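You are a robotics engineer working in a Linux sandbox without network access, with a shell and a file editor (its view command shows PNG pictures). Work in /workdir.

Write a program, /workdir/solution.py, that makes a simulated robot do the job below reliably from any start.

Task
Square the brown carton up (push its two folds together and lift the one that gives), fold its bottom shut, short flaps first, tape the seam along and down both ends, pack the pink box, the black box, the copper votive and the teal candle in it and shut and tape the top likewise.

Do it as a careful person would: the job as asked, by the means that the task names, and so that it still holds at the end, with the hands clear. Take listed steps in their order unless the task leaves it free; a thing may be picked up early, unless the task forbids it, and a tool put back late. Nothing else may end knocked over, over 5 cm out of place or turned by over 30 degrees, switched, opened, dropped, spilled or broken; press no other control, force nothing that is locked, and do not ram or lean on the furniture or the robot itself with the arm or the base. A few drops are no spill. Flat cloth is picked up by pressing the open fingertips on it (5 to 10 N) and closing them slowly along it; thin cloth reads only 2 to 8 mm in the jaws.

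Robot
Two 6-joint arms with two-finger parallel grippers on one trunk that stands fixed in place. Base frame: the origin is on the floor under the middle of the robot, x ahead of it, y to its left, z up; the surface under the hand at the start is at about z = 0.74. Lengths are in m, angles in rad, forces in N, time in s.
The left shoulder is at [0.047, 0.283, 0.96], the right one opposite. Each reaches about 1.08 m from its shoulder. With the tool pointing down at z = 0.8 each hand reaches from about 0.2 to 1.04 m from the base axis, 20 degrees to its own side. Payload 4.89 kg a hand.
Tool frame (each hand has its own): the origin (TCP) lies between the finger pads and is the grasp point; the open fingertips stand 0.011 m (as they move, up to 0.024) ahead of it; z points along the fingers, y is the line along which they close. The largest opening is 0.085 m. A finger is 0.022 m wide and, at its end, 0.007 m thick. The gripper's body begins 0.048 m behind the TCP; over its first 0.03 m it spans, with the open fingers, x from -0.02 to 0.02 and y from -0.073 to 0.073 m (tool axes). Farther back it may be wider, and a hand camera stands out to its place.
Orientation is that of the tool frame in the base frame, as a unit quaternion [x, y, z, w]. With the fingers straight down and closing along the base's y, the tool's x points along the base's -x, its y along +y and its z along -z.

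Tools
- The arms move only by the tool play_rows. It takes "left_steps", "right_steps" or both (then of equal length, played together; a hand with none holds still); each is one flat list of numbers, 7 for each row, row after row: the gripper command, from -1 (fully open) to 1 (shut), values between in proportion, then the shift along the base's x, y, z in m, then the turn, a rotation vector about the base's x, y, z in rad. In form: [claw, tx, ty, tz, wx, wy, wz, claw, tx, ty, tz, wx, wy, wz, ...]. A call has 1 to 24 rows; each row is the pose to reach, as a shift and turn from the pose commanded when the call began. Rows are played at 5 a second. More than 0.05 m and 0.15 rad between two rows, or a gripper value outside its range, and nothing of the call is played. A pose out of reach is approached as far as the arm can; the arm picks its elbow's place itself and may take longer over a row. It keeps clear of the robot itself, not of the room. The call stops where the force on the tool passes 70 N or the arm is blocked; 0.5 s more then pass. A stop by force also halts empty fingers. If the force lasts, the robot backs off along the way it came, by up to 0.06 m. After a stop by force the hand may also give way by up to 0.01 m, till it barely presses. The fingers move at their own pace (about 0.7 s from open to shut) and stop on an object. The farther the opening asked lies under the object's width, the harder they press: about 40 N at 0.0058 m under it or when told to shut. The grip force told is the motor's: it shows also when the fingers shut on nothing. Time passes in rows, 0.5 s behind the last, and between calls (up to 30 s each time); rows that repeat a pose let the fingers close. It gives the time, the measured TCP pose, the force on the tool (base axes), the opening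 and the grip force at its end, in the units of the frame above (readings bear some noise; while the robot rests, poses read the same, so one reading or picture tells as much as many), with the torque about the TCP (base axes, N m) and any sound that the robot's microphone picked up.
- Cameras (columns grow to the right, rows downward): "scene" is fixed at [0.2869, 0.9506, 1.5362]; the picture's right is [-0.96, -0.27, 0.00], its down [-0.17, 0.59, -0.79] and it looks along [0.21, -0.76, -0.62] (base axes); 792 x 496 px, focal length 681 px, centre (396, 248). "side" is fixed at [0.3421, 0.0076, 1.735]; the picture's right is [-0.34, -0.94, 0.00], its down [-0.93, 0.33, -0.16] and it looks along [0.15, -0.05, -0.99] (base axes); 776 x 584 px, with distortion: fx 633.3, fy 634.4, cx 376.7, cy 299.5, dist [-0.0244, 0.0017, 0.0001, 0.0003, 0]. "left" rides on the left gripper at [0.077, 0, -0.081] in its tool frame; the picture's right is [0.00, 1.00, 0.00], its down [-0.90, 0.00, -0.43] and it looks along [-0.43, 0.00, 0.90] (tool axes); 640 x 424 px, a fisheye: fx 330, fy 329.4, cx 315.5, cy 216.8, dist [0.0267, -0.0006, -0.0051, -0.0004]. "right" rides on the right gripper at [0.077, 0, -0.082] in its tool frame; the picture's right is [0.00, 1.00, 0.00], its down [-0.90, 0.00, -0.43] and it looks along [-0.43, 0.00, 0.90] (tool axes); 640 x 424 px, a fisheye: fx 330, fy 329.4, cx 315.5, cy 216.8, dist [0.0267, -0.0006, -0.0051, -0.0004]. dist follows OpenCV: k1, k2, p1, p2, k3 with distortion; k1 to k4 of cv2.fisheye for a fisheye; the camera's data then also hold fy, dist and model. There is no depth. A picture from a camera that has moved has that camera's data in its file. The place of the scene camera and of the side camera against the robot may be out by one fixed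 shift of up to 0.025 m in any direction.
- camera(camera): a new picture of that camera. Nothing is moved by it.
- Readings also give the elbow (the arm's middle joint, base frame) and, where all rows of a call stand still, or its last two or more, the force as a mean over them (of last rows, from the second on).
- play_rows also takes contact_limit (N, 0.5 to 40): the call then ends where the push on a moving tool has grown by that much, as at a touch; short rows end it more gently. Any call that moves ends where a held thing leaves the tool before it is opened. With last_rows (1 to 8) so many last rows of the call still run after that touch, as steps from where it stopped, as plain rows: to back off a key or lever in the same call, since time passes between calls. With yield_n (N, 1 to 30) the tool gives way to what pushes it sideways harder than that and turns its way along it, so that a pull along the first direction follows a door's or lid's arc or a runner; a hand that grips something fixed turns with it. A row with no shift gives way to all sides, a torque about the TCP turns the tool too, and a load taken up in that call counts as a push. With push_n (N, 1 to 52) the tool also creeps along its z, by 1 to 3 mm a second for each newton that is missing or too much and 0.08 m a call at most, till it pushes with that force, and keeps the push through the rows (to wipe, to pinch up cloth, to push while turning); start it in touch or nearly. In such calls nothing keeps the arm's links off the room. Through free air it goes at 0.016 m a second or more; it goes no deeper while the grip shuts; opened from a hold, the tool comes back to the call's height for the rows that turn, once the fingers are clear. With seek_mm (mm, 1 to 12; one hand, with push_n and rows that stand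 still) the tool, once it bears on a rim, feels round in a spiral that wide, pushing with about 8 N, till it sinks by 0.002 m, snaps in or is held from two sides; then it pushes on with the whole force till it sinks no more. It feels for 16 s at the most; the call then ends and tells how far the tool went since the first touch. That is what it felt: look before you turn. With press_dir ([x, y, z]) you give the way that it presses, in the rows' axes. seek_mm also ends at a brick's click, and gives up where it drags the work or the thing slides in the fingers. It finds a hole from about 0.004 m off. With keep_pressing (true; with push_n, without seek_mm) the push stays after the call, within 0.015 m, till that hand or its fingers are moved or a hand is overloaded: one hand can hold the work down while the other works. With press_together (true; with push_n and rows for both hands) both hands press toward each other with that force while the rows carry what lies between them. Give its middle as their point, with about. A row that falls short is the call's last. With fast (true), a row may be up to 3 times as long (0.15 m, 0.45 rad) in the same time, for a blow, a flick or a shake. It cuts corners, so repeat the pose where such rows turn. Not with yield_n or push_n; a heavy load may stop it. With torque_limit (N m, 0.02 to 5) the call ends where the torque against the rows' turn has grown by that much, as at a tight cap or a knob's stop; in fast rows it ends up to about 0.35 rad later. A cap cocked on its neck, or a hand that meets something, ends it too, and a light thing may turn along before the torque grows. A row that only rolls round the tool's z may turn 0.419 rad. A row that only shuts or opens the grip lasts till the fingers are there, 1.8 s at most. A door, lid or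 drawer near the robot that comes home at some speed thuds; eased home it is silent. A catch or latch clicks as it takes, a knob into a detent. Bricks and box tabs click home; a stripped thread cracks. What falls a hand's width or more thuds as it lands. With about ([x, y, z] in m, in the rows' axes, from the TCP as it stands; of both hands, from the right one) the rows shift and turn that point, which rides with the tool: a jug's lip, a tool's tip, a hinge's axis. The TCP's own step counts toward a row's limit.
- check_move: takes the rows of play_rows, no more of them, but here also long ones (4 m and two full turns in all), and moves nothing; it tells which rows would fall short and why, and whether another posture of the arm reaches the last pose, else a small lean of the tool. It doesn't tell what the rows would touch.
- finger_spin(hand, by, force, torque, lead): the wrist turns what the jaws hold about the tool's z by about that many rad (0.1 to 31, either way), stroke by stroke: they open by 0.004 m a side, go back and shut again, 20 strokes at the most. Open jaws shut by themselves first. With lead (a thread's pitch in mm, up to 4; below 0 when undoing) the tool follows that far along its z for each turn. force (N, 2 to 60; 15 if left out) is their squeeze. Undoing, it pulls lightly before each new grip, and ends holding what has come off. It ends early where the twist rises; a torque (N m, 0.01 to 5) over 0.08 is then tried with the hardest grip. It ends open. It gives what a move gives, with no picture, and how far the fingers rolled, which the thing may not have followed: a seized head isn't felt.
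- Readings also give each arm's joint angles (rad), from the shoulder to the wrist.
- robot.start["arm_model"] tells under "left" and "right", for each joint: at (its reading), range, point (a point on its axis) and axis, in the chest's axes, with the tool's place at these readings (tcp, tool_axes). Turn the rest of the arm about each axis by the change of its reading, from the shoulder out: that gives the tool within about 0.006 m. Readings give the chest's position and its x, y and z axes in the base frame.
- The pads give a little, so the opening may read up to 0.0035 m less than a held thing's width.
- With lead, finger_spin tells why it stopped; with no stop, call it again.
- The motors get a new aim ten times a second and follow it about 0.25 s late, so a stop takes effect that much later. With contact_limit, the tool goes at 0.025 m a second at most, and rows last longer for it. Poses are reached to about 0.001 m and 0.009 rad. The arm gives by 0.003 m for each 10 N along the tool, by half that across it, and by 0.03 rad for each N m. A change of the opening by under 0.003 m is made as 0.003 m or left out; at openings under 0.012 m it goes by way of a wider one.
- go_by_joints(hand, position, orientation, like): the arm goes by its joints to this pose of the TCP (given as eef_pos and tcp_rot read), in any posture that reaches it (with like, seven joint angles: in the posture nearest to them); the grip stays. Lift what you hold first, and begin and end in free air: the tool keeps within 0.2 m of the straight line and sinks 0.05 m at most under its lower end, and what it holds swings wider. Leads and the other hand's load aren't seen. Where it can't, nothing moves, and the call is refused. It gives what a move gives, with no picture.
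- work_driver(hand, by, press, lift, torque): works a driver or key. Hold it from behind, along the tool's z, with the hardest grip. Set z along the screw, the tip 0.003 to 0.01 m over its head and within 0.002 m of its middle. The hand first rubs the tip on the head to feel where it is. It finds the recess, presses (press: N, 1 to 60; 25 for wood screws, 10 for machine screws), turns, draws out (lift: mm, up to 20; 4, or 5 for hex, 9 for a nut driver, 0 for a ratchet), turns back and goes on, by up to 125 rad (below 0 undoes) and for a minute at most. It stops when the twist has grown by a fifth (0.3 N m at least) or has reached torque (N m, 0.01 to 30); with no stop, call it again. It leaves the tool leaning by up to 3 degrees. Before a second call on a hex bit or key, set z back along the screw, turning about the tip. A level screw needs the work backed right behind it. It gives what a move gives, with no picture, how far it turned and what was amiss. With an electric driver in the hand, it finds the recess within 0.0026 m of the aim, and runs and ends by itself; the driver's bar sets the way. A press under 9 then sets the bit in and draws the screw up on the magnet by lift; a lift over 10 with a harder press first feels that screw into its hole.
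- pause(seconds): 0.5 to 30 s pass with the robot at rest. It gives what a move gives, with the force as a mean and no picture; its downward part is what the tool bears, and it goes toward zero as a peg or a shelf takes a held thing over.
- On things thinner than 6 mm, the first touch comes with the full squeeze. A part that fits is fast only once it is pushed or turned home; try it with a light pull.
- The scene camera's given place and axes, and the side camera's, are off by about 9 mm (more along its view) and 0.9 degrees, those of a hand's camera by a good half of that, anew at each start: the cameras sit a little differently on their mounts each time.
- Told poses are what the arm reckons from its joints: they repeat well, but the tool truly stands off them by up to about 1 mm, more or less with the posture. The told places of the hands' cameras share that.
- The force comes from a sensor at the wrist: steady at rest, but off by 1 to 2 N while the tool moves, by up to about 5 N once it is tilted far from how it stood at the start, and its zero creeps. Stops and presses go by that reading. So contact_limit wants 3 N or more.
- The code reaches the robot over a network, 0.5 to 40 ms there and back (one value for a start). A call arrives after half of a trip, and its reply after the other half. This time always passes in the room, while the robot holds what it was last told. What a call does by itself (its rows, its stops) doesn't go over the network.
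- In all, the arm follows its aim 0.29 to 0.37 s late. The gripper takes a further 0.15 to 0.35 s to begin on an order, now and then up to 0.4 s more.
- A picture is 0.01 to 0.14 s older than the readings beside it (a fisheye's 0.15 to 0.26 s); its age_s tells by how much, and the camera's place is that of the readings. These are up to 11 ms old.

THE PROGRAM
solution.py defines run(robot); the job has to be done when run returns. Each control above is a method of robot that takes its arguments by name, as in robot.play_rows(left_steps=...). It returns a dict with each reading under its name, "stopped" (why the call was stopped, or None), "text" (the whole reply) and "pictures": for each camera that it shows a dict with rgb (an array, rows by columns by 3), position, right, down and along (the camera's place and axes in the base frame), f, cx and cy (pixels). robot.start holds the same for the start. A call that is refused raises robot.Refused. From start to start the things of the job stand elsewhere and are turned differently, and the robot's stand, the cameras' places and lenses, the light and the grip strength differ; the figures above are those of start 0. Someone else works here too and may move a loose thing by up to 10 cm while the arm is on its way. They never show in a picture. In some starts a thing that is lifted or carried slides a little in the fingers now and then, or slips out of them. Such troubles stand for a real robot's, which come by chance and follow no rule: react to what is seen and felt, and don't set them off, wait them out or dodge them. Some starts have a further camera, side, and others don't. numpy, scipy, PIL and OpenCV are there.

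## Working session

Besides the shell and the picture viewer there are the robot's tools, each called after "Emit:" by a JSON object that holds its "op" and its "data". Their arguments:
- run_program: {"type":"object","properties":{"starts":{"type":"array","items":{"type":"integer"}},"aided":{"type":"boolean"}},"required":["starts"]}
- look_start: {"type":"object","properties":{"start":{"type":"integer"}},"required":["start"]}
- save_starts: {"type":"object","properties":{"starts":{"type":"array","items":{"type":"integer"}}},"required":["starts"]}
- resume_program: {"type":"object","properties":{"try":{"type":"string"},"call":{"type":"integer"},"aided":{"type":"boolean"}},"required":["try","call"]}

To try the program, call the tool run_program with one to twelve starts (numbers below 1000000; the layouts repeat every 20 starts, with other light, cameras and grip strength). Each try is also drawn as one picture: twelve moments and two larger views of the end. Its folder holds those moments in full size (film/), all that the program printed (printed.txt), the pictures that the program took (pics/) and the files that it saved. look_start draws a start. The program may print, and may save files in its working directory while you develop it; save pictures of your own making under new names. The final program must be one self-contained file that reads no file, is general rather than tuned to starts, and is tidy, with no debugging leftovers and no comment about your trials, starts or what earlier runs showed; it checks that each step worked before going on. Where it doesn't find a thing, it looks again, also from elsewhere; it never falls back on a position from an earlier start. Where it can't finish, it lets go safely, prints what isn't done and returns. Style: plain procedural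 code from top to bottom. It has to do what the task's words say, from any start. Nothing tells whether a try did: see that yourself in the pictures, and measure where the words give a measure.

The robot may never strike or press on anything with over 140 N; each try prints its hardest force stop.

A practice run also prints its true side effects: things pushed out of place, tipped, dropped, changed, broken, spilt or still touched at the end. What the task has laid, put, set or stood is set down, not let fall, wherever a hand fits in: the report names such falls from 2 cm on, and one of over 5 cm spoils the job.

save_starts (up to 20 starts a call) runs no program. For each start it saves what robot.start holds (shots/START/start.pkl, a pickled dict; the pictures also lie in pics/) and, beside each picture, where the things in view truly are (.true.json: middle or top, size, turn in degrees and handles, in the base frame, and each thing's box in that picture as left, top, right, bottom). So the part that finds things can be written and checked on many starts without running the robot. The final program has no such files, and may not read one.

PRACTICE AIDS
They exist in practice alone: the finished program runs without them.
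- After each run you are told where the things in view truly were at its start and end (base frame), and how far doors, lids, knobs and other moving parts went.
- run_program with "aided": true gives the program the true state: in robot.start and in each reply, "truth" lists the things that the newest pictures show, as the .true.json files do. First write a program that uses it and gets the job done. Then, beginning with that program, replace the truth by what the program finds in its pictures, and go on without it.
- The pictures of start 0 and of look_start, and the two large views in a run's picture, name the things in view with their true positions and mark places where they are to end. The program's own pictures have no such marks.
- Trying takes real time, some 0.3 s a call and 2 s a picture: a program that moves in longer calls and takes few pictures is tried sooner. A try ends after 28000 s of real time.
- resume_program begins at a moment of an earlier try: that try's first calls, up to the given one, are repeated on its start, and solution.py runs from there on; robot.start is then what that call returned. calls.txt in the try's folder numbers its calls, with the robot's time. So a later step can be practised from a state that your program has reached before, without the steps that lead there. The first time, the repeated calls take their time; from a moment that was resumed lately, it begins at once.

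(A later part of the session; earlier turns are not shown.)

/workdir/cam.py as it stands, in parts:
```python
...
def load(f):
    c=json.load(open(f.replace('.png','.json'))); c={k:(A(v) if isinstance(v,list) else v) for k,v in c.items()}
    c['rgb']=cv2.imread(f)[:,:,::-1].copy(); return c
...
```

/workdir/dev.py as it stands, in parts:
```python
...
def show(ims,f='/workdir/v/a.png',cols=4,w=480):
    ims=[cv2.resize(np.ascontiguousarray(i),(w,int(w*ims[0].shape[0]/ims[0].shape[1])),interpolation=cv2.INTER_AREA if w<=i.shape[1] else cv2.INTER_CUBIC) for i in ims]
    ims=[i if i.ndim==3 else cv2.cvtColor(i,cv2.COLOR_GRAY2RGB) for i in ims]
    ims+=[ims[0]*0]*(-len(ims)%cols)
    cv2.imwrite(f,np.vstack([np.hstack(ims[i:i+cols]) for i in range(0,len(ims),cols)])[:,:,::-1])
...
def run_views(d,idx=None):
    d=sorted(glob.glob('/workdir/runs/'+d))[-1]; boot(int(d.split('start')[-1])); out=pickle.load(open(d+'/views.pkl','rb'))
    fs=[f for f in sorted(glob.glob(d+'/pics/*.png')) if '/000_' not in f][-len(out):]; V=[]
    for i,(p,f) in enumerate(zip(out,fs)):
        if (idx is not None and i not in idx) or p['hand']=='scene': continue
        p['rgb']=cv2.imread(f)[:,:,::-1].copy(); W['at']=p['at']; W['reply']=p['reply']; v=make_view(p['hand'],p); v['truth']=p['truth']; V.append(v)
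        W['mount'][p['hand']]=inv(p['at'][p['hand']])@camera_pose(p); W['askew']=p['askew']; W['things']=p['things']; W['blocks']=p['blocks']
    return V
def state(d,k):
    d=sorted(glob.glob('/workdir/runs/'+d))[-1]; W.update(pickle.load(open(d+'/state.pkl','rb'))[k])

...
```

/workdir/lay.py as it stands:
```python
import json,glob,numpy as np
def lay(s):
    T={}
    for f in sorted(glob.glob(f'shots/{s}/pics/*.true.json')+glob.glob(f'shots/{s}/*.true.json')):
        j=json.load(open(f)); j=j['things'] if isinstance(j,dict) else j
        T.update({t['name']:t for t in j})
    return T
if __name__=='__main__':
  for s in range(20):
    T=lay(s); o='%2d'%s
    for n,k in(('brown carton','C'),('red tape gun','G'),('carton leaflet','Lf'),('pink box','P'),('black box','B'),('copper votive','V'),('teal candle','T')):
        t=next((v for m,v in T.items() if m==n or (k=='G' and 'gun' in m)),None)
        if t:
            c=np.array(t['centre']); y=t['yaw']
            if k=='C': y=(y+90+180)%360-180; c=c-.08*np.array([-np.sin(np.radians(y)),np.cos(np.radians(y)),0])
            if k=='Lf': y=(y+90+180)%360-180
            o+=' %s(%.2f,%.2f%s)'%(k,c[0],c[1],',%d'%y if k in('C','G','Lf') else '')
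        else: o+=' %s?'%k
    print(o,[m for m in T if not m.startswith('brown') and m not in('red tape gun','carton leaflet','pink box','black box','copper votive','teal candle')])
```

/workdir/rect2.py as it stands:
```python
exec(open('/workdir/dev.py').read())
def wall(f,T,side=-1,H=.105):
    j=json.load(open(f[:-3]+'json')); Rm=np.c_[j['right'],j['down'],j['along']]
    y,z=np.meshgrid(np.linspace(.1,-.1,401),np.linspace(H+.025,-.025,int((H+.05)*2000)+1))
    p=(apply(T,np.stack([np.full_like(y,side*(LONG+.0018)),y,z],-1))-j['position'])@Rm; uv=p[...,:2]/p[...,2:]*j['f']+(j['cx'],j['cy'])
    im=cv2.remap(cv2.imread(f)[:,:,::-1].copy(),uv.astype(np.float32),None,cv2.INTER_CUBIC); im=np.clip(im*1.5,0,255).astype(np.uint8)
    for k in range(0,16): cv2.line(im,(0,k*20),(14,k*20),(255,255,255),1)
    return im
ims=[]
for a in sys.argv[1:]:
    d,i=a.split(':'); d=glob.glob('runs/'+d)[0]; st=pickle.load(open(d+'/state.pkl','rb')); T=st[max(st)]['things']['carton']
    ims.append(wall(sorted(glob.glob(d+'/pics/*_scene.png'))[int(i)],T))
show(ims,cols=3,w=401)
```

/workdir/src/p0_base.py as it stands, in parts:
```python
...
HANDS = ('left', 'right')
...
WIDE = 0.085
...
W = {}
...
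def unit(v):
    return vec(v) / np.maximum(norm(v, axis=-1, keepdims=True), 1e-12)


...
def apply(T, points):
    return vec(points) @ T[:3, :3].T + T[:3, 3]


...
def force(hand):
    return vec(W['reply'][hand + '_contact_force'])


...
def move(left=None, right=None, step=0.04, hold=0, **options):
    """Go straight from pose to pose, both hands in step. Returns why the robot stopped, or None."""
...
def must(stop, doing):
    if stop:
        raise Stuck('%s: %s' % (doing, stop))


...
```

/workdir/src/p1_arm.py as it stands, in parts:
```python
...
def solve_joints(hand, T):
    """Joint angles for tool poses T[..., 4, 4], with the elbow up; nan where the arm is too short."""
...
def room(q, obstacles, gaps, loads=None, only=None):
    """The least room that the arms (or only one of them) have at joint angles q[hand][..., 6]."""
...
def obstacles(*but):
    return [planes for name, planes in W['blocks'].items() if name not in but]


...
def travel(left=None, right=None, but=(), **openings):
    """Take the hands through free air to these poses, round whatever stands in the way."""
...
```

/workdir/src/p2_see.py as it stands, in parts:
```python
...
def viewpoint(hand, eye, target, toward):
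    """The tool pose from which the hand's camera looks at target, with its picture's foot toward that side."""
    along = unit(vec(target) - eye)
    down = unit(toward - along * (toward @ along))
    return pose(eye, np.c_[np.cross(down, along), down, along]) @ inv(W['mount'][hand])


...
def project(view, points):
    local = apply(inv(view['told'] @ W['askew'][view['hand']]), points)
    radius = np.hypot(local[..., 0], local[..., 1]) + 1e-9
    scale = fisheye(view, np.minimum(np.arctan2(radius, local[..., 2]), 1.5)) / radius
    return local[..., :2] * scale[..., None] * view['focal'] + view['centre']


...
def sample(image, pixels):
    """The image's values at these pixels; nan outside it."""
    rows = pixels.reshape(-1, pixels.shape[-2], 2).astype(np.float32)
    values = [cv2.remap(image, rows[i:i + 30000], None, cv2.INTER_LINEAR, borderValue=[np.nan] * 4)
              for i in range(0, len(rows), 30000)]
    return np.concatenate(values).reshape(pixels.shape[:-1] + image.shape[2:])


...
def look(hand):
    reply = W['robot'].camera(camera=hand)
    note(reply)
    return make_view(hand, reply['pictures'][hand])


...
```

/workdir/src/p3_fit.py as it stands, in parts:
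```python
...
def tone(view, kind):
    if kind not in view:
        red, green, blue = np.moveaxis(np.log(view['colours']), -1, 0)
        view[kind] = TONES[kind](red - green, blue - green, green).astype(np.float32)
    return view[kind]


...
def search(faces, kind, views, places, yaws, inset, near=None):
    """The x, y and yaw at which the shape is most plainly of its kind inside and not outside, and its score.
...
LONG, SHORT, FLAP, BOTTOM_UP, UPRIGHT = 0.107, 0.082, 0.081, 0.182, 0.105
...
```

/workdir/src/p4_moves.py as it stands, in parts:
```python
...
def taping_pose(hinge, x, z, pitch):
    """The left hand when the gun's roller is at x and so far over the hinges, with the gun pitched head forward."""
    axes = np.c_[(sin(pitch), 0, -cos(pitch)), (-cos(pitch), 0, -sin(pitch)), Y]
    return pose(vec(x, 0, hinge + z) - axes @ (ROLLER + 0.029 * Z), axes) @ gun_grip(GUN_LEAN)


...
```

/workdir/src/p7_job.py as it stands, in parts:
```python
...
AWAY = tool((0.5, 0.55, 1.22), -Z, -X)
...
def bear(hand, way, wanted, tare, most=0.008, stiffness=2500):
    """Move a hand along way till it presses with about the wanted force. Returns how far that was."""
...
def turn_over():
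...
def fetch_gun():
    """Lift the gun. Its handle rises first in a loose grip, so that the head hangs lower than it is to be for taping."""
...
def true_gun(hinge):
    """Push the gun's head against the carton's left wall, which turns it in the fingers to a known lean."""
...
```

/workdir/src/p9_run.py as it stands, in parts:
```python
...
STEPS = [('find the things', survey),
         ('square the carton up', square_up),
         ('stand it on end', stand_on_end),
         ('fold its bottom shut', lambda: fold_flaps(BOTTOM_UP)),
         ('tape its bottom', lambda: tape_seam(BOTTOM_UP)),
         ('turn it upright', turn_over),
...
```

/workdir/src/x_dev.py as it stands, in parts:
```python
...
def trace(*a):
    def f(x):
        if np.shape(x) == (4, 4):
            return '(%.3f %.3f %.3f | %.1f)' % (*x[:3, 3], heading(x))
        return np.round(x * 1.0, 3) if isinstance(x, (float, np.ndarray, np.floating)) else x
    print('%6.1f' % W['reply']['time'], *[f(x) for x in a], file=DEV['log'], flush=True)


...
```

View /workdir/runs/041_start102/film.png

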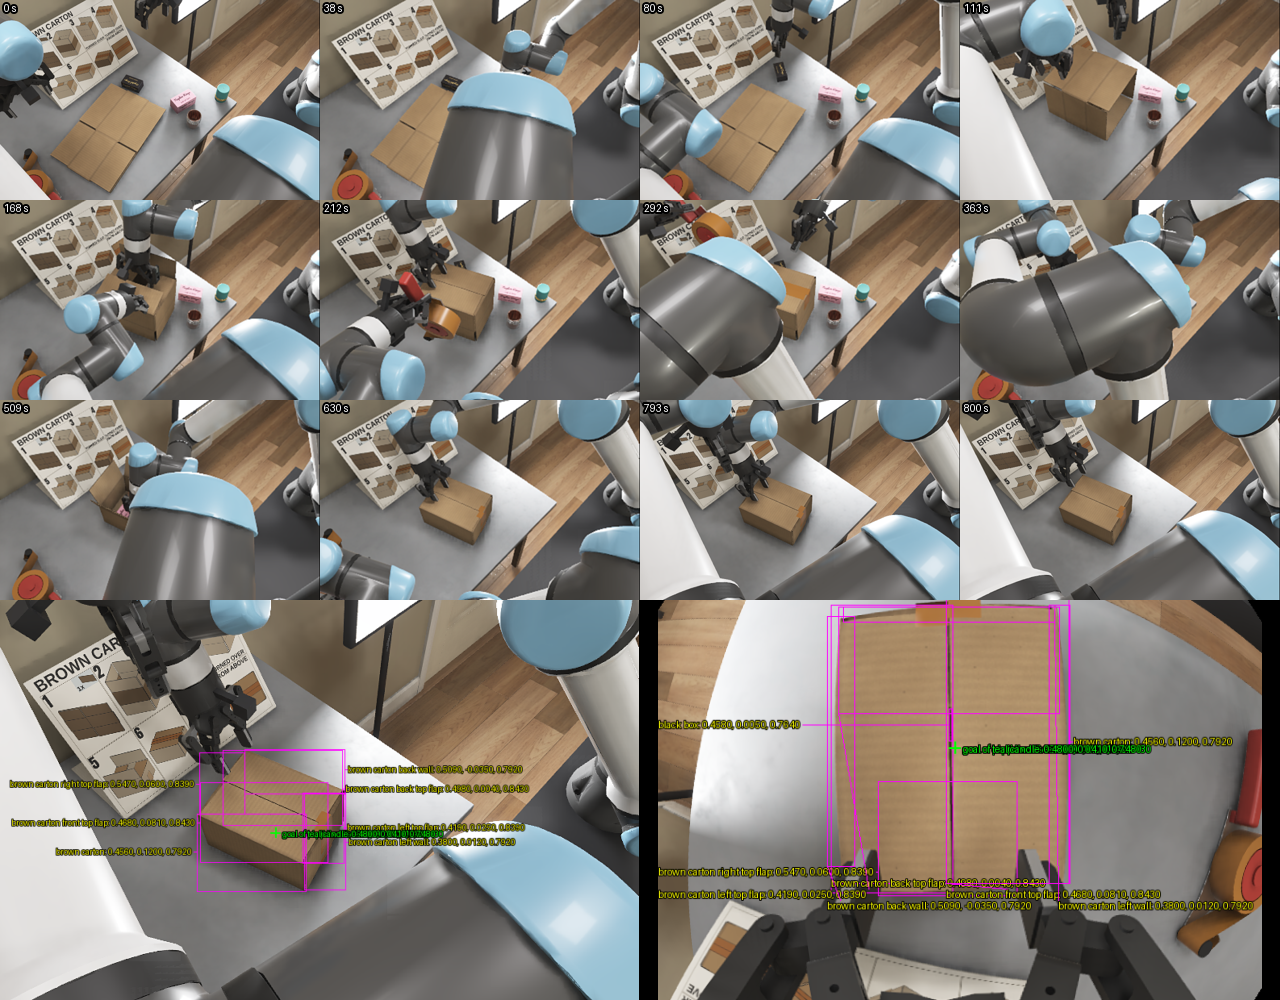

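```bash
cd /workdir && cat > rect3.py <<'E'
exec(open('/workdir/dev.py').read())
def wall(f,j,T,side=-1,H=.105):
    Rm=np.c_[j['right'],j['down'],j['along']]
    y,z=np.meshgrid(np.linspace(.1,-.1,401),np.linspace(H+.025,-.025,int((H+.05)*2000)+1))
    p=(apply(T,np.stack([np.full_like(y,side*(LONG+.0018)),y,z],-1))-j['position'])@Rm; uv=p[...,:2]/p[...,2:]*j['f']+(j['cx'],j['cy'])
    im=cv2.remap(cv2.imread(f)[:,:,::-1].copy(),uv.astype(np.float32),None,cv2.INTER_CUBIC); im=np.clip(im*1.8,0,255).astype(np.uint8)
    for k in range(0,16): cv2.line(im,(0,k*20),(14,k*20),(255,255,255),1)
    return im
ims=[]
for a in sys.argv[1:]:
    d,i=a.split(':'); d=glob.glob('runs/'+d)[0]; st=pickle.load(open(d+'/state.pkl','rb')); T=st[max(st)]['things']['carton']
    j=json.load(open(sorted(glob.glob(d+'/pics/*_scene.json'))[0]))
    ims.append(wall(sorted(glob.glob(d+'/film/*.png'))[int(i)],j,T))
show(ims,cols=3,w=401)
E
python3 rect3.py 041_start102:9 041_start102:11 041_start103:11 041_start110:11 041_start106:11 038_start0:11; python3 -c "
import cv2;print(cv2.imread('/workdir/runs/041_start102/film/09_630s.png').shape)"
```

```text
(400, 640, 3)
```

View /workdir/v/a.png

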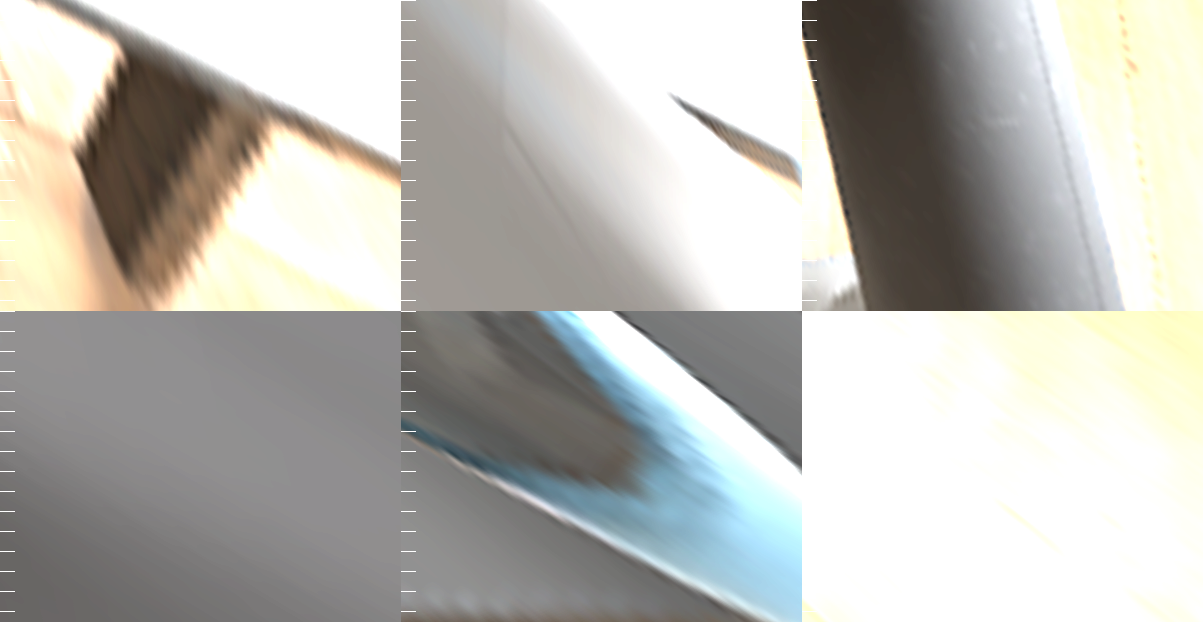

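```bash
cd /workdir && python3 rect2.py 041_start102:-1 041_start103:-1 041_start110:-1 041_start106:-1 038_start0:-1 036_start1:-1; for r in 038_start0 036_start1 038_start2; do echo $r; ./lg $r 9 | cut -c1-150 | awk '/tape heard|heard|near|@/' | head -n 5; done
```

```text
038_start0
 606.8 l[328,-39,976] F-2,0,-3 o22g39 heard: rip
 612.8 l[348,-34,1045] F2,2,-3 o22g40 heard: rip,rip
 616.1 tape heard 3 0 True
 627.1 l[429,-10,1050] F1,2,4 o22g39 heard: rip
 629.2 l[465,0,1051] F1,1,4 o22g40 heard: rip
036_start1
 563.1 l[347,42,976] F-5,-4,-3 o22g39 heard: rip
 569.2 l[367,48,1045] F-1,-3,-4 o22g39 heard: rip
 572.5 tape heard 2 0 True
 573.8 l[410,61,1051] F-1,-3,2 o22g39 heard: rip
 578.7 l[448,72,1052] F0,-3,1 o22g39 heard: rip
038_start2
 574.7 l[322,19,975] F-7,-2,-4 o22g40 r[562,128,866] F1,-1,10 o61g3 heard: rip,snap,rip
 580.6 l[340,28,1044] F-2,0,-4 o22g40 heard: snap,rip,rip
 583.9 tape heard 4 2 False
 590.2 l[334,201,1327] F-2,-1,-6 o22g40 heard: snap
 599.2 l[426,435,772] F1,0,-2 o22g40 r[562,128,866] F1,0,0 o60 @ 1 (left hand): TOUCH
```

View /workdir/v/a.png

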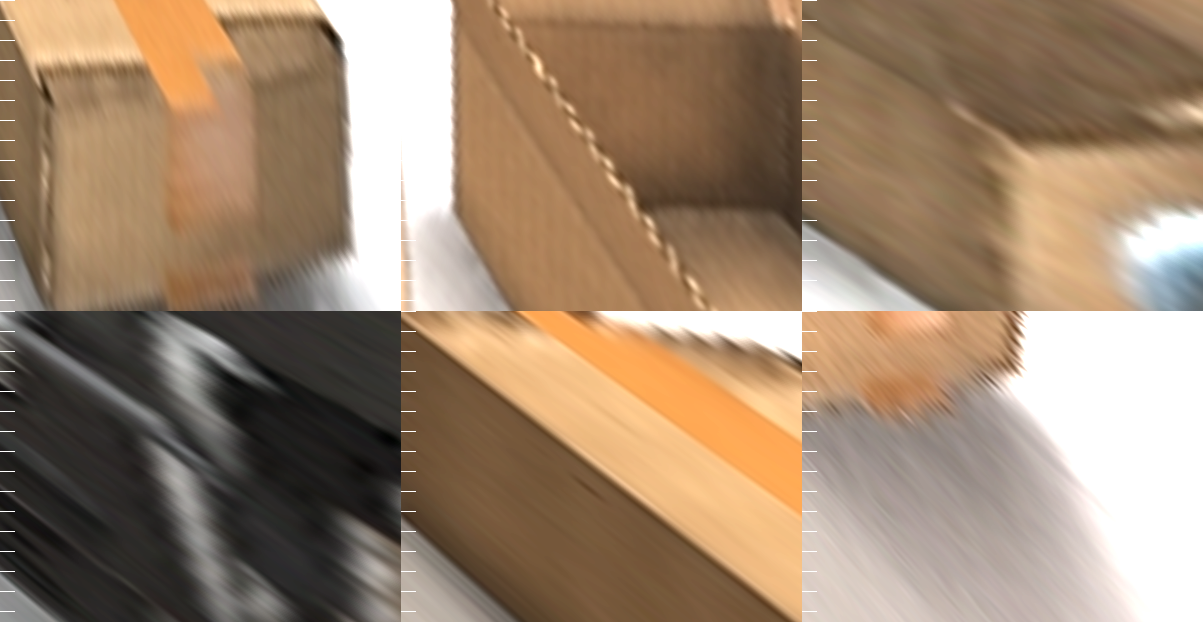

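```bash
cd /workdir && grep -n " pic \|=====" runs/041_start102/log.txt | awk '{printf "%s:%s:%s ", $3,$4,$5}'; cat > rect4.py <<'E'
exec(open('/workdir/dev.py').read())
ims=[]
for a in sys.argv[1:]:
    d,i,k,side,H=a.split(':'); H=float(H); side=int(side); v=run_views(d,[int(i)])[0]; T=pickle.load(open(glob.glob('runs/'+d)[0]+'/state.pkl','rb'))[int(k)]['things']['carton']
    y,z=np.meshgrid(np.linspace(.1,-.1,401),np.linspace(H+.025,H-.13,311))
    uv=project(v,apply(T,np.stack([np.full_like(y,side*(LONG+.0018)),y,z],-1)))
    im=cv2.remap(v['raw'],uv.astype(np.float32),None,cv2.INTER_CUBIC); im=np.clip(im*1.5,0,255).astype(np.uint8)
    for k in range(0,16): cv2.line(im,(0,k*20+10),(14,k*20+10),(255,255,255),1)
    ims.append(im)
show(ims,cols=4,w=401)
E
```

```text
=====:0:find pic:0:left pic:1:right pic:2:left pic:3:right pic:4:left pic:5:right pic:6:left pic:7:right =====:1:square pic:8:right pic:9:right pic:10:left pic:11:right pic:12:left pic:13:right =====:2:stand pic:14:left pic:15:right =====:3:fold pic:16:left pic:17:left =====:4:tape pic:18:left pic:19:left pic:20:right =====:5:turn pic:21:left pic:22:right pic:23:left pic:24:right =====:6:spread pic:25:left pic:26:right =====:7:pack pic:27:right pic:28:right pic:29:right pic:30:right pic:31:left pic:32:right =====:8:fold pic:33:left pic:34:left =====:9:tape pic:35:left pic:36:left pic:37:left pic:38:left pic:39:left pic:40:left pic:41:left pic:42:left pic:43:left pic:44:scene pic:45:scene 
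```

```bash
cd /workdir && r=041_start102; python3 rect4.py $r:19:5:-1:.182 $r:20:5:-1:.182 $r:23:6:-1:.105 $r:24:6:-1:.105 $r:33:9:-1:.105 $r:36:9:-1:.105 $r:39:9:-1:.105 $r:42:9:-1:.105
```

```text
(no output)
```

View /workdir/v/a.png

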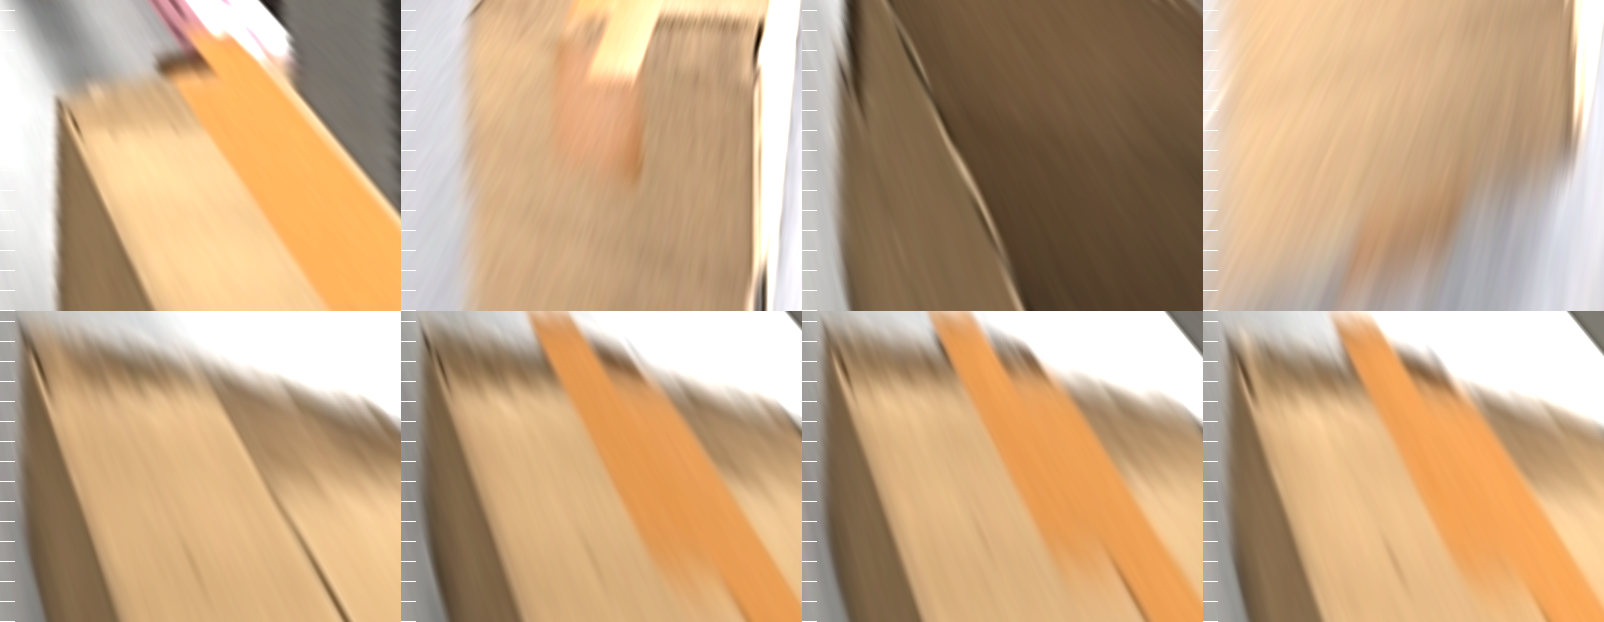

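```bash
cd /workdir && cat > e_w.py <<'E'

def walls(hinge, ends=(-1, 1), hand='right'):
    F = W['things']['carton']
    for e in ends:
        best = None
        for back, aside, high in itertools.product((0.1, 0.13), (0, -0.05, 0.05, -0.1, 0.1), (0.08, 0.12, 0.16, 0.2)):
            eye, tg = apply(F, (e * (LONG + back), aside, hinge + high)), apply(F, (e * LONG, 0, hinge - 0.03))
            T = viewpoint(hand, eye, tg, unit((tg - eye) * (1, 1, 0)))
            q = {h: solve_joints(h, T if h == hand else W['aim'][h]) for h in HANDS}
            fr = room(q, obstacles(), dict.fromkeys(HANDS, WIDE), only=hand)
            c = high + abs(aside) - back
            if fr > 0.025 and (best is None or c < best[0]):
                best = c, T
        if best:
            travel(**{hand: best[1]}, **{hand + '_gap': WIDE})
            look(hand)


def exp5():
    travel(left=AWAY)
    walls(BOTTOM_UP)
    turn_over()
    travel(left=AWAY)
    walls(UPRIGHT)
    raise SystemExit


STEPS[5] = ('exp', exp5)
E
EXP=e_w.py ./mk 5 041_start102 5
```

```text
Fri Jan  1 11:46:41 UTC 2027
resume 041_start102 call ['144', '311.8', 's', 'play_rows']
```

Emit:
{"op": "resume_program", "data": {"try": "041_start102", "call": 144, "aided": true}}

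```text
start 102: the program ran to its end; ended at 382 s after 32 calls; force stops 0; side effects: none; picture: runs/042_start102/film.png
truly, at the start (base frame, m): brown carton middle [0.486, 0.236, 0.742], turned -76.0 degrees; pink box middle [0.396, -0.12, 0.763], turned -102.0 degrees; brown carton inside top [0.443, 0.225, 0.823], turned -76.0 degrees; black box middle [0.608, -0.044, 0.757], turned 19.0 degrees; copper votive middle [0.309, -0.079, 0.771], turned 149.0 degrees; teal candle middle [0.306, -0.25, 0.773], turned 167.0 degrees; brown carton left top flap middle [0.565, 0.281, 0.748], turned to 0.0 degrees (shut 90.0, open 0.0); brown carton left wall middle [0.48, 0.26, 0.748], turned to 2.0 degrees (shut 90.0, open 0.0); red tape gun middle [0.473, 0.454, 0.769], turned 3.0 degrees; video lamp switch middle [0.7, -0.452, 1.033], slid to 0.008 (shut 0.0, open 0.008); brown carton front top flap middle [0.575, 0.258, 0.742], turned to 0.0 degrees (shut 90.0, open 0.0); brown carton left bottom flap middle [0.395, 0.239, 0.748], turned to 0.0 degrees (shut 90.0, open 0.0); brown carton back wall middle [0.525, 0.081, 0.751], turned to 178.0 degrees (shut 90.0, open 0.0); brown carton back bottom flap middle [0.436, 0.058, 0.751], turned to 0.0 degrees (shut 90.0, open 0.0); brown carton front bottom flap middle [0.397, 0.214, 0.742], turned to 0.0 degrees (shut 90.0, open 0.0); carton leaflet middle [0.82, 0.023, 0.873], turned -88.0 degrees
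truly, at the end (base frame, m): brown carton middle [0.458, 0.119, 0.792], turned 14.0 degrees; pink box middle [0.398, -0.166, 0.763], turned -150.0 degrees; brown carton inside top [0.478, 0.04, 0.748], turned 14.0 degrees; black box middle [0.637, -0.121, 0.757], turned 151.0 degrees; copper votive middle [0.309, -0.079, 0.771], turned 149.0 degrees; teal candle middle [0.306, -0.25, 0.773], turned 167.0 degrees; brown carton right top flap middle [0.585, 0.067, 0.88], turned to -0.0 degrees (shut 90.0, open 0.0); brown carton right wall middle [0.585, 0.066, 0.792], turned to 87.6 degrees (shut 90.0, open 0.0); brown carton back top flap middle [0.504, -0.037, 0.884], turned to 1.1 degrees (shut 90.0, open 0.0); brown carton front top flap middle [0.458, 0.118, 0.884], turned to 1.0 degrees (shut 90.0, open 0.0); brown carton right bottom flap middle [0.546, 0.055, 0.746], turned to 89.9 degrees (shut 90.0, open 0.0); brown carton back wall middle [0.504, -0.038, 0.792], turned to 92.4 degrees (shut 90.0, open 0.0); carton leaflet middle [0.82, 0.023, 0.873], turned -88.0 degrees; brown carton back bottom flap middle [0.495, 0.001, 0.742], turned to 90.2 degrees (shut 90.0, open 0.0); brown carton front bottom flap middle [0.468, 0.079, 0.742], turned to 90.2 degrees (shut 90.0, open 0.0); brown carton left top flap middle [0.378, 0.014, 0.88], turned to 0.3 degrees (shut 90.0, open 0.0)
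truly, parts that move: brown carton left top flap turns from 90 (shut) to 0 (open) degrees: 0 at the start, 0 to 0.3 on the way, 0.3 at the end; brown carton left wall turns from 90 (shut) to 0 (open) degrees: 2 at the start, 2 to 135 on the way, 87.6 at the end; video lamp switch slides from 0 (shut) to 8 (open) mm: 8 at the start, 8 to 8 on the way, 8 at the end; brown carton front top flap turns from 90 (shut) to 0 (open) degrees: 0 at the start, 0 to 3 on the way, 1 at the end; brown carton left bottom flap turns from 90 (shut) to 0 (open) degrees: 0 at the start, -0.6 to 92.5 on the way, 89.9 at the end; brown carton back wall turns from 90 (shut) to 0 (open) degrees: 178 at the start, 45 to 178 on the way, 92.4 at the end; brown carton back bottom flap turns from 90 (shut) to 0 (open) degrees: 0 at the start, 0 to 90.3 on the way, 90.2 at the end; brown carton front bottom flap turns from 90 (shut) to 0 (open) degrees: 0 at the start, 0 to 90.3 on the way, 90.2 at the end
FAILED 5 exp SystemExit() t=382
```

```bash
cd /workdir && cat > t6.py <<'E'
exec(open('dev.py').read())
V=run_views('042_start102'); print(len(V))
ims=[V[i]['raw'][20:300,130:500] for i in (0,1,len(V)-2,len(V)-1)]
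show(ims,cols=2,w=740)
E
python3 t6.py
```

```text
8
```

View /workdir/v/a.png

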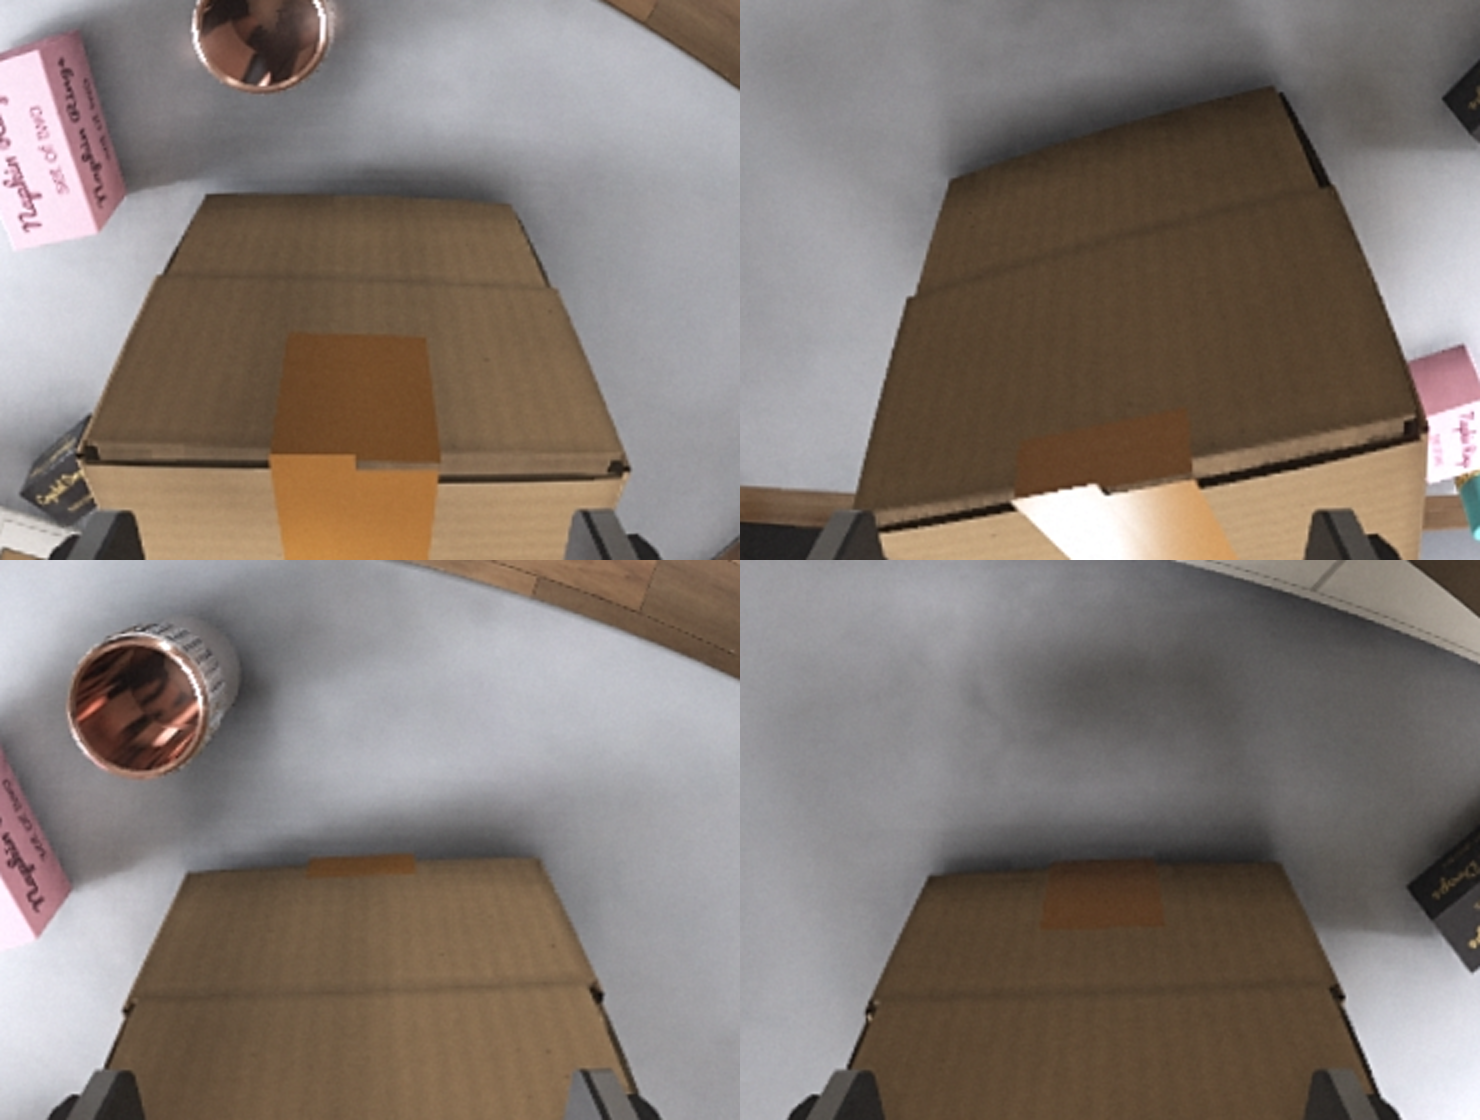

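```bash
cd /workdir && python3 - <<'E'
exec(open('dev.py').read())
V=run_views('042_start102'); 
st=pickle.load(open('runs/041_start102/state.pkl','rb'))
for v,T,side,H in ((V[0],st[5],-1,.182),(V[1],st[5],1,.182),(V[6],st[6],-1,.105),(V[7],st[6],1,.105)):
    z=np.arange(H+.004,H-.112,-.004); p=np.stack([np.full_like(z,side*(LONG+.0018)),0*z,z],-1)
    t=sample(tone(v,'tape'),project(v,apply(T['things']['carton'],p))[None])[0]; c=sample(v['colours'],project(v,apply(T['things']['carton'],p))[None])[0]
    print(' '.join('%d:%.1f'%((H-a)*1000,np.log(b[0]/b[2])) for a,b in zip(z,c)))
E
for r in runs/03[68]_start* runs/041_start*; do python3 - $r <<'E'
import sys,re
k=-1;o={}
for l in open(sys.argv[1]+'/log.txt'):
    m=re.search(r'===== (\d+)',l)
    if m:k=int(m[1])
    if k in(4,9) and ' . l[' in l:
        p=re.search(r'l\[(\d+), (-?\d+), (\d+)\] F\[([^,]*),',l); h=re.search(r'heard: ([a-z, ]*)',l)
        z=int(p[3])-(77 if k==4 else 0)
        if 968<z<984 and int(p[2])<130 or (o.get(k) and o[k][-1][0]=='p' and len(o[k])<7): o.setdefault(k,[]).append(('p' if z<984 else 'U')+p[4]+(':'+h[1].replace(' ','') if h else ''))
print(sys.argv[1][5:],' || '.join(' '.join(x[:7]) for x in o.values()))
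E
done
```

```text
-4:1.0 0:1.0 4:1.0 8:1.0 12:1.0 16:1.0 20:1.0 24:1.0 28:1.0 32:1.0 36:1.0 40:1.0 44:1.0 48:0.9 52:0.9 56:0.9 60:0.5 64:0.5 68:0.5 72:0.5 76:0.5 80:0.5 84:0.5 88:0.5 92:0.5 96:0.5 100:0.5 104:0.5 108:0.5
-4:0.0 0:0.9 4:0.9 8:0.9 12:0.9 16:0.7 20:0.6 24:0.6 28:0.6 32:0.6 36:0.6 40:0.6 44:0.6 48:0.6 52:0.6 56:0.6 60:0.6 64:0.6 68:0.6 72:0.6 76:0.6 80:0.6 84:0.6 88:0.6 92:0.6 96:0.6 100:0.6 104:0.6 108:0.6
-4:0.5 0:0.5 4:0.5 8:0.5 12:0.5 16:0.5 20:0.5 24:0.5 28:0.5 32:0.5 36:0.5 40:0.5 44:0.5 48:0.5 52:0.5 56:0.5 60:0.5 64:0.5 68:0.5 72:0.5 76:0.5 80:0.7 84:0.9 88:0.9 92:0.9 96:0.8 100:0.4 104:0.1 108:0.0
-4:0.6 0:0.6 4:0.5 8:0.6 12:0.6 16:0.6 20:0.6 24:0.6 28:0.6 32:0.6 36:0.6 40:0.6 44:0.6 48:0.9 52:0.9 56:0.9 60:0.9 64:0.9 68:0.9 72:0.8 76:0.8 80:0.8 84:0.8 88:0.7 92:0.7 96:0.7 100:0.6 104:0.5 108:0.2
036_start0 
036_start1 p-0.3 p-2.2 p-3.9:rip p-4.7 U-0.7:rip || p-0.4 p-3.6 p-4.7:rip p-5.2 p-5.2 U-0.7:rip
036_start2 
036_start4 
036_start5 
036_start6 p-0.9 p-4.0 p-5.1 p-5.8 U-1.7:rip,rip
038_start0 p2.3 p-0.5 p-1.9 p-2.3:rip p-2.8 U1.7:rip || p1.9 p-0.7 p-2.5:rip p-2.3 p-3.4 U2.4:rip,rip
038_start10 p1.1 p-2.4 p-3.4 p-4.2 U0.8:rip,rip || p-0.1 p-3.1 p-4.3:rip,snap,rip p-4.7 p-4.9 p-5.6 U-0.2:snap,rip,rip
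038_start2 p-3.0 p-4.7 p-6.6 p-6.8 U-2.4:rip,rip || p-2.3 p-4.6 p-6.6:rip,snap,rip p-6.5 p-7.4 U-2.4:snap,rip,rip p-2.2
038_start3 
038_start4 
038_start9 p-0.8 p-3.0 p-4.6 p-5.3 p-5.7 U0.2:rip,rip
041_start102 p-1.6 p-4.4 p-6.0 p-6.3 U-2.6:rip,rip p1.4:snap U-1.9 || p-2.4 p-5.7:rip p-7.0 p-7.5 U-3.6:snap,rip,rip p-1.7 p-5.4
041_start103 p-3.3 p-4.8 p-6.7 p-8.5 U-3.0:rip,rip p3.8:snap U-3.1
041_start104 
041_start106 p-2.3 p-5.5 p-6.3 p-6.7 p-7.7 U-4.3:rip,rip p1.7:snap
041_start109 
041_start110 p-1.4 p-4.3 p-5.7:rip p-5.9 p-7.0 U-1.3:rip,rip p4.0:snap
```

```bash
cd /workdir && cat > e_x.py <<'E'

def exp9():
    hinge = UPRIGHT
    frame = W['things']['carton']
    ahead = frame[:3, 0]
    fetch_gun()
    bear('right', -Z, 12, W['tare'])
    true_gun(hinge)

    def roll(*points, step=0.006):
        must(move(left=[frame @ taping_pose(hinge, *point) for point in points], step=step, hold=2), 'taping')

    travel(left=frame @ taping_pose(hinge, -0.145, 0.01, 15))
    for rise, pitch in ((0, 15), (1.0, 15), (0, 20), (0.5, 15), (1.0, 15), (0, 15)):
        trace('VARIANT', rise, pitch)
        z = -0.047 - 0.008 * rise
        roll((-0.135, z, pitch), step=0.015)
        tare = force('left')
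        roll((-0.119, z, pitch))
        way = unit(ahead + rise * Z)
        gone = bear('left', way, 5.8 * way @ ahead, tare, 0.022, 800 * (way @ ahead) ** 2)
        near, z = -0.119 + gone * way @ ahead, z + gone * way[2]
        trace('near', near, z)
        for dz in (0.003, 0.006, 0.01, 0.016, 0.03):
            roll((near, z + dz, pitch))
        roll((-0.145, z + 0.03, pitch))
    raise SystemExit


STEPS[9] = ('exp', exp9)
E
EXP=e_x.py ./mk 9 041_start102 9
```

```text
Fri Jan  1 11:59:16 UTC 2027
resume 041_start102 call ['243', '570.1', 's', 'play_rows']
```

Emit:
{"op": "resume_program", "data": {"try": "041_start102", "call": 243, "aided": true}}

```text
start 102: the program ran to its end; ended at 696 s after 92 calls; force stops 0; side effects: tape gun is still touched; picture: runs/043_start102/film.png
truly, at the start (base frame, m): brown carton middle [0.486, 0.236, 0.742], turned -76.0 degrees; pink box middle [0.396, -0.12, 0.763], turned -102.0 degrees; brown carton inside top [0.443, 0.225, 0.823], turned -76.0 degrees; black box middle [0.608, -0.044, 0.757], turned 19.0 degrees; copper votive middle [0.309, -0.079, 0.771], turned 149.0 degrees; teal candle middle [0.306, -0.25, 0.773], turned 167.0 degrees; brown carton left top flap middle [0.565, 0.281, 0.748], turned to 0.0 degrees (shut 90.0, open 0.0); brown carton left wall middle [0.48, 0.26, 0.748], turned to 2.0 degrees (shut 90.0, open 0.0); red tape gun middle [0.473, 0.454, 0.769], turned 3.0 degrees; video lamp switch middle [0.7, -0.452, 1.033], slid to 0.008 (shut 0.0, open 0.008); brown carton front top flap middle [0.575, 0.258, 0.742], turned to 0.0 degrees (shut 90.0, open 0.0); brown carton left bottom flap middle [0.395, 0.239, 0.748], turned to 0.0 degrees (shut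 90.0, open 0.0); brown carton back wall middle [0.525, 0.081, 0.751], turned to 178.0 degrees (shut 90.0, open 0.0); brown carton back bottom flap middle [0.436, 0.058, 0.751], turned to 0.0 degrees (shut 90.0, open 0.0); brown carton front bottom flap middle [0.397, 0.214, 0.742], turned to 0.0 degrees (shut 90.0, open 0.0); carton leaflet middle [0.82, 0.023, 0.873], turned -88.0 degrees
truly, at the end (base frame, m): brown carton middle [0.51, 0.06, 0.791], turned 13.0 degrees; pink box middle [0.561, 0.02, 0.779], turned -77.0 degrees; brown carton inside top [0.53, -0.028, 0.766], turned 13.0 degrees; black box middle [0.645, -0.119, 0.757], turned 143.0 degrees; copper votive middle [0.309, -0.079, 0.771], turned 149.0 degrees; teal candle middle [0.306, -0.25, 0.773], turned 167.0 degrees; red tape gun middle [0.276, -0.049, 0.943], turned -36.0 degrees; brown carton back top flap middle [0.55, -0.086, 0.918], turned to -17.2 degrees (shut 90.0, open 0.0); brown carton right top flap middle [0.643, 0.029, 0.892], turned to -19.2 degrees (shut 90.0, open 0.0); brown carton left top flap middle [0.408, -0.027, 0.892], turned to -20.9 degrees (shut 90.0, open 0.0); brown carton right wall middle [0.635, 0.007, 0.809], turned to 87.6 degrees (shut 90.0, open 0.0); brown carton back wall middle [0.552, -0.094, 0.828], turned to 92.4 degrees (shut 90.0, open 0.0); brown carton front top flap middle [0.502, 0.094, 0.873], turned to -22.7 degrees (shut 90.0, open 0.0); brown carton right bottom flap middle [0.598, -0.014, 0.764], turned to 89.7 degrees (shut 90.0, open 0.0); brown carton back bottom flap middle [0.546, -0.067, 0.769], turned to 90.0 degrees (shut 90.0, open 0.0); brown carton left wall middle [0.427, -0.042, 0.809], turned to 87.6 degrees (shut 90.0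, open 0.0)
truly, parts that move: brown carton left top flap turns from 90 (shut) to 0 (open) degrees: 0 at the start, -47.4 to 0.2 on the way, -20.9 at the end; brown carton left wall turns from 90 (shut) to 0 (open) degrees: 2 at the start, 2 to 87.6 on the way, 87.6 at the end; video lamp switch slides from 0 (shut) to 8 (open) mm: 8 at the start, 8 to 8 on the way, 8 at the end; brown carton front top flap turns from 90 (shut) to 0 (open) degrees: 0 at the start, -45.5 to 1.3 on the way, -22.7 at the end; brown carton left bottom flap turns from 90 (shut) to 0 (open) degrees: 0 at the start, 0 to 90 on the way, 89.7 at the end; brown carton back wall turns from 90 (shut) to 0 (open) degrees: 178 at the start, 92.4 to 178 on the way, 92.4 at the end; brown carton back bottom flap turns from 90 (shut) to 0 (open) degrees: 0 at the start, 0 to 90.3 on the way, 90 at the end; brown carton front bottom flap turns from 90 (shut) to 0 (open) degrees: 0 at the start, 0 to 90.3 on the way, 90.1 at the end
FAILED 9 exp SystemExit() t=696
```

```bash
cd /workdir && python3 -c "
import cv2
im=cv2.imread('runs/043_start102/film.png'); cv2.imwrite('v/a.png',im[:600])"; ./lg 043_start102 9 | cut -c1-140 | sed -n 18,90p; sed -n '180,200p' runs/041_start102/calls.txt | tr '\n' ';'
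```

```text
 575.3 
 577.3 l[398,443,938] F0,-1,-4 o22g37 
 578.5 r[636,-40,1006] F0,0,1 o60 
 579.8 r[636,-40,1004] F0,0,2 o60 
 581.0 r[636,-40,1002] F0,0,2 o60 
 582.2 r[636,-40,1000] F0,0,2 o60 
 586.7 l[426,216,1010] F-2,0,-5 o22g37 
 589.1 l[446,150,1011] F-2,0,-4 o22g37 
 590.5 l[439,174,1070] F-2,0,-5 o22g37 
 595.3 l[267,-22,1033] F-2,0,-4 o22g37 
 595.3 VARIANT 0 15
 597.2 l[277,-19,976] F-2,0,-4 o22g37 
 598.8 l[292,-15,977] F-3,-1,-4 o22g37 
 600.0 l[297,-13,977] F-3,0,-5 o22g37 
 601.3 l[304,-11,977] F-3,-1,-4 o22g37 
 602.5 l[309,-9,977] F-2,0,-5 o22g37 
 603.7 l[313,-8,976] F-3,0,-4 o22g36 
 603.7 near -0.097 -0.047
 605.0 l[313,-8,979] F-3,0,-5 o22g37 
 606.2 l[313,-8,982] F-2,0,-5 o22g36 
 607.4 l[313,-8,986] F-2,0,-5 o22g37 
 608.7 l[313,-9,992] F-2,0,-5 o22g37 
 610.3 l[313,-8,1006] F-2,0,-4 o22g37 
 612.9 l[267,-22,1006] F-1,0,-5 o22g37 
 612.9 VARIANT 1.0 15
 614.6 l[276,-19,969] F-2,-1,-4 o22g37 
 616.2 l[292,-15,969] F-2,0,-4 o22g37 
 617.4 l[298,-12,976] F-1,0,-5 o22g36 
 618.7 l[306,-10,983] F-2,0,-5 o22g37 
 619.9 
 619.9 near -0.103 -0.039
 621.1 l[307,-10,987] F-2,0,-5 o22g37 
 622.4 l[307,-10,990] F-2,0,-4 o22g37 
 623.6 l[306,-10,994] F-2,0,-5 o22g37 
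 624.8 l[306,-10,1000] F-2,0,-4 o22g37 
 626.5 l[306,-10,1014] F-2,0,-5 o22g36 
 628.9 l[267,-22,1014] F-1,0,-4 o22g37 
 628.9 VARIANT 0 20
 630.7 l[262,-23,969] F-2,0,-4 o22g37 
 632.4 l[277,-19,969] F-2,0,-4 o22g36 
 633.6 l[283,-17,969] F-2,0,-5 o22g36 
 634.8 l[288,-15,969] F-2,0,-4 o22g36 
 636.0 l[295,-14,969] F-2,0,-4 o22g36 
 637.3 l[298,-12,968] F-2,0,-4 o22g37 
 637.3 near -0.097 -0.047
 638.5 l[298,-12,972] F-3,0,-5 o22g37 
 639.7 l[298,-13,975] F-2,0,-5 o22g37 
 641.0 l[298,-12,979] F-2,0,-5 o22g37 
 642.2 l[299,-13,984] F-2,0,-5 o22g37 
 643.8 l[298,-13,999] F-2,0,-5 o22g37 
 646.5 l[252,-26,999] F-2,0,-5 o22g36 
 646.5 VARIANT 0.5 15
 648.1 l[276,-19,972] F-2,0,-4 o22g37 
 649.7 l[292,-15,972] F-3,0,-5 o22g36 
 651.0 l[298,-13,976] F-2,0,-4 o22g37 
 652.2 l[305,-11,979] F-2,0,-5 o22g37 
 653.4 l[310,-9,983] F-2,0,-4 o22g36 
 653.4 near -0.099 -0.041
 654.7 l[311,-9,986] F-1,0,-5 o22g37 
 655.9 l[311,-9,988] F-2,0,-5 o22g37 
 657.1 l[311,-9,992] F-1,0,-4 o22g37 
 658.4 l[310,-9,999] F-2,0,-6 o22g37 
 660.0 l[311,-8,1013] F-2,0,-5 o22g36 
 662.6 l[267,-21,1013] F-2,1,-4 o22g37 
 662.6 VARIANT 1.0 15
 664.2 l[276,-18,969] F-2,0,-5 o22g37 
 665.9 l[292,-14,968] F-2,0,-4 o22g36 
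 667.1 l[298,-13,976] F-2,0,-4 o22g37 
 668.4 l[306,-10,983] F-2,0,-5 o22g38 
 669.6 
 669.6 near -0.103 -0.039
 670.8 l[306,-10,988] F-2,0,-5 o22g37 
 672.0 l[307,-10,990] F-2,0,-5 o22g36 
180 391.2 s play_rows;181 393.2 s play_rows;182 398.6 s play_rows;183 407.9 s play_rows;184 409.8 s play_rows;185 412.6 s play_rows;186 415.9 s play_rows;187 416.0 s camera;188 417.1 s play_rows;189 419.9 s play_rows;190 421.8 s play_rows;191 423.8 s play_rows;192 428.5 s play_rows;193 432.7 s play_rows;194 442.1 s play_rows;195 443.9 s play_rows;196 446.7 s play_rows;197 451.7 s play_rows;198 451.7 s camera;199 452.8 s play_rows;200 455.7 s play_rows;
```

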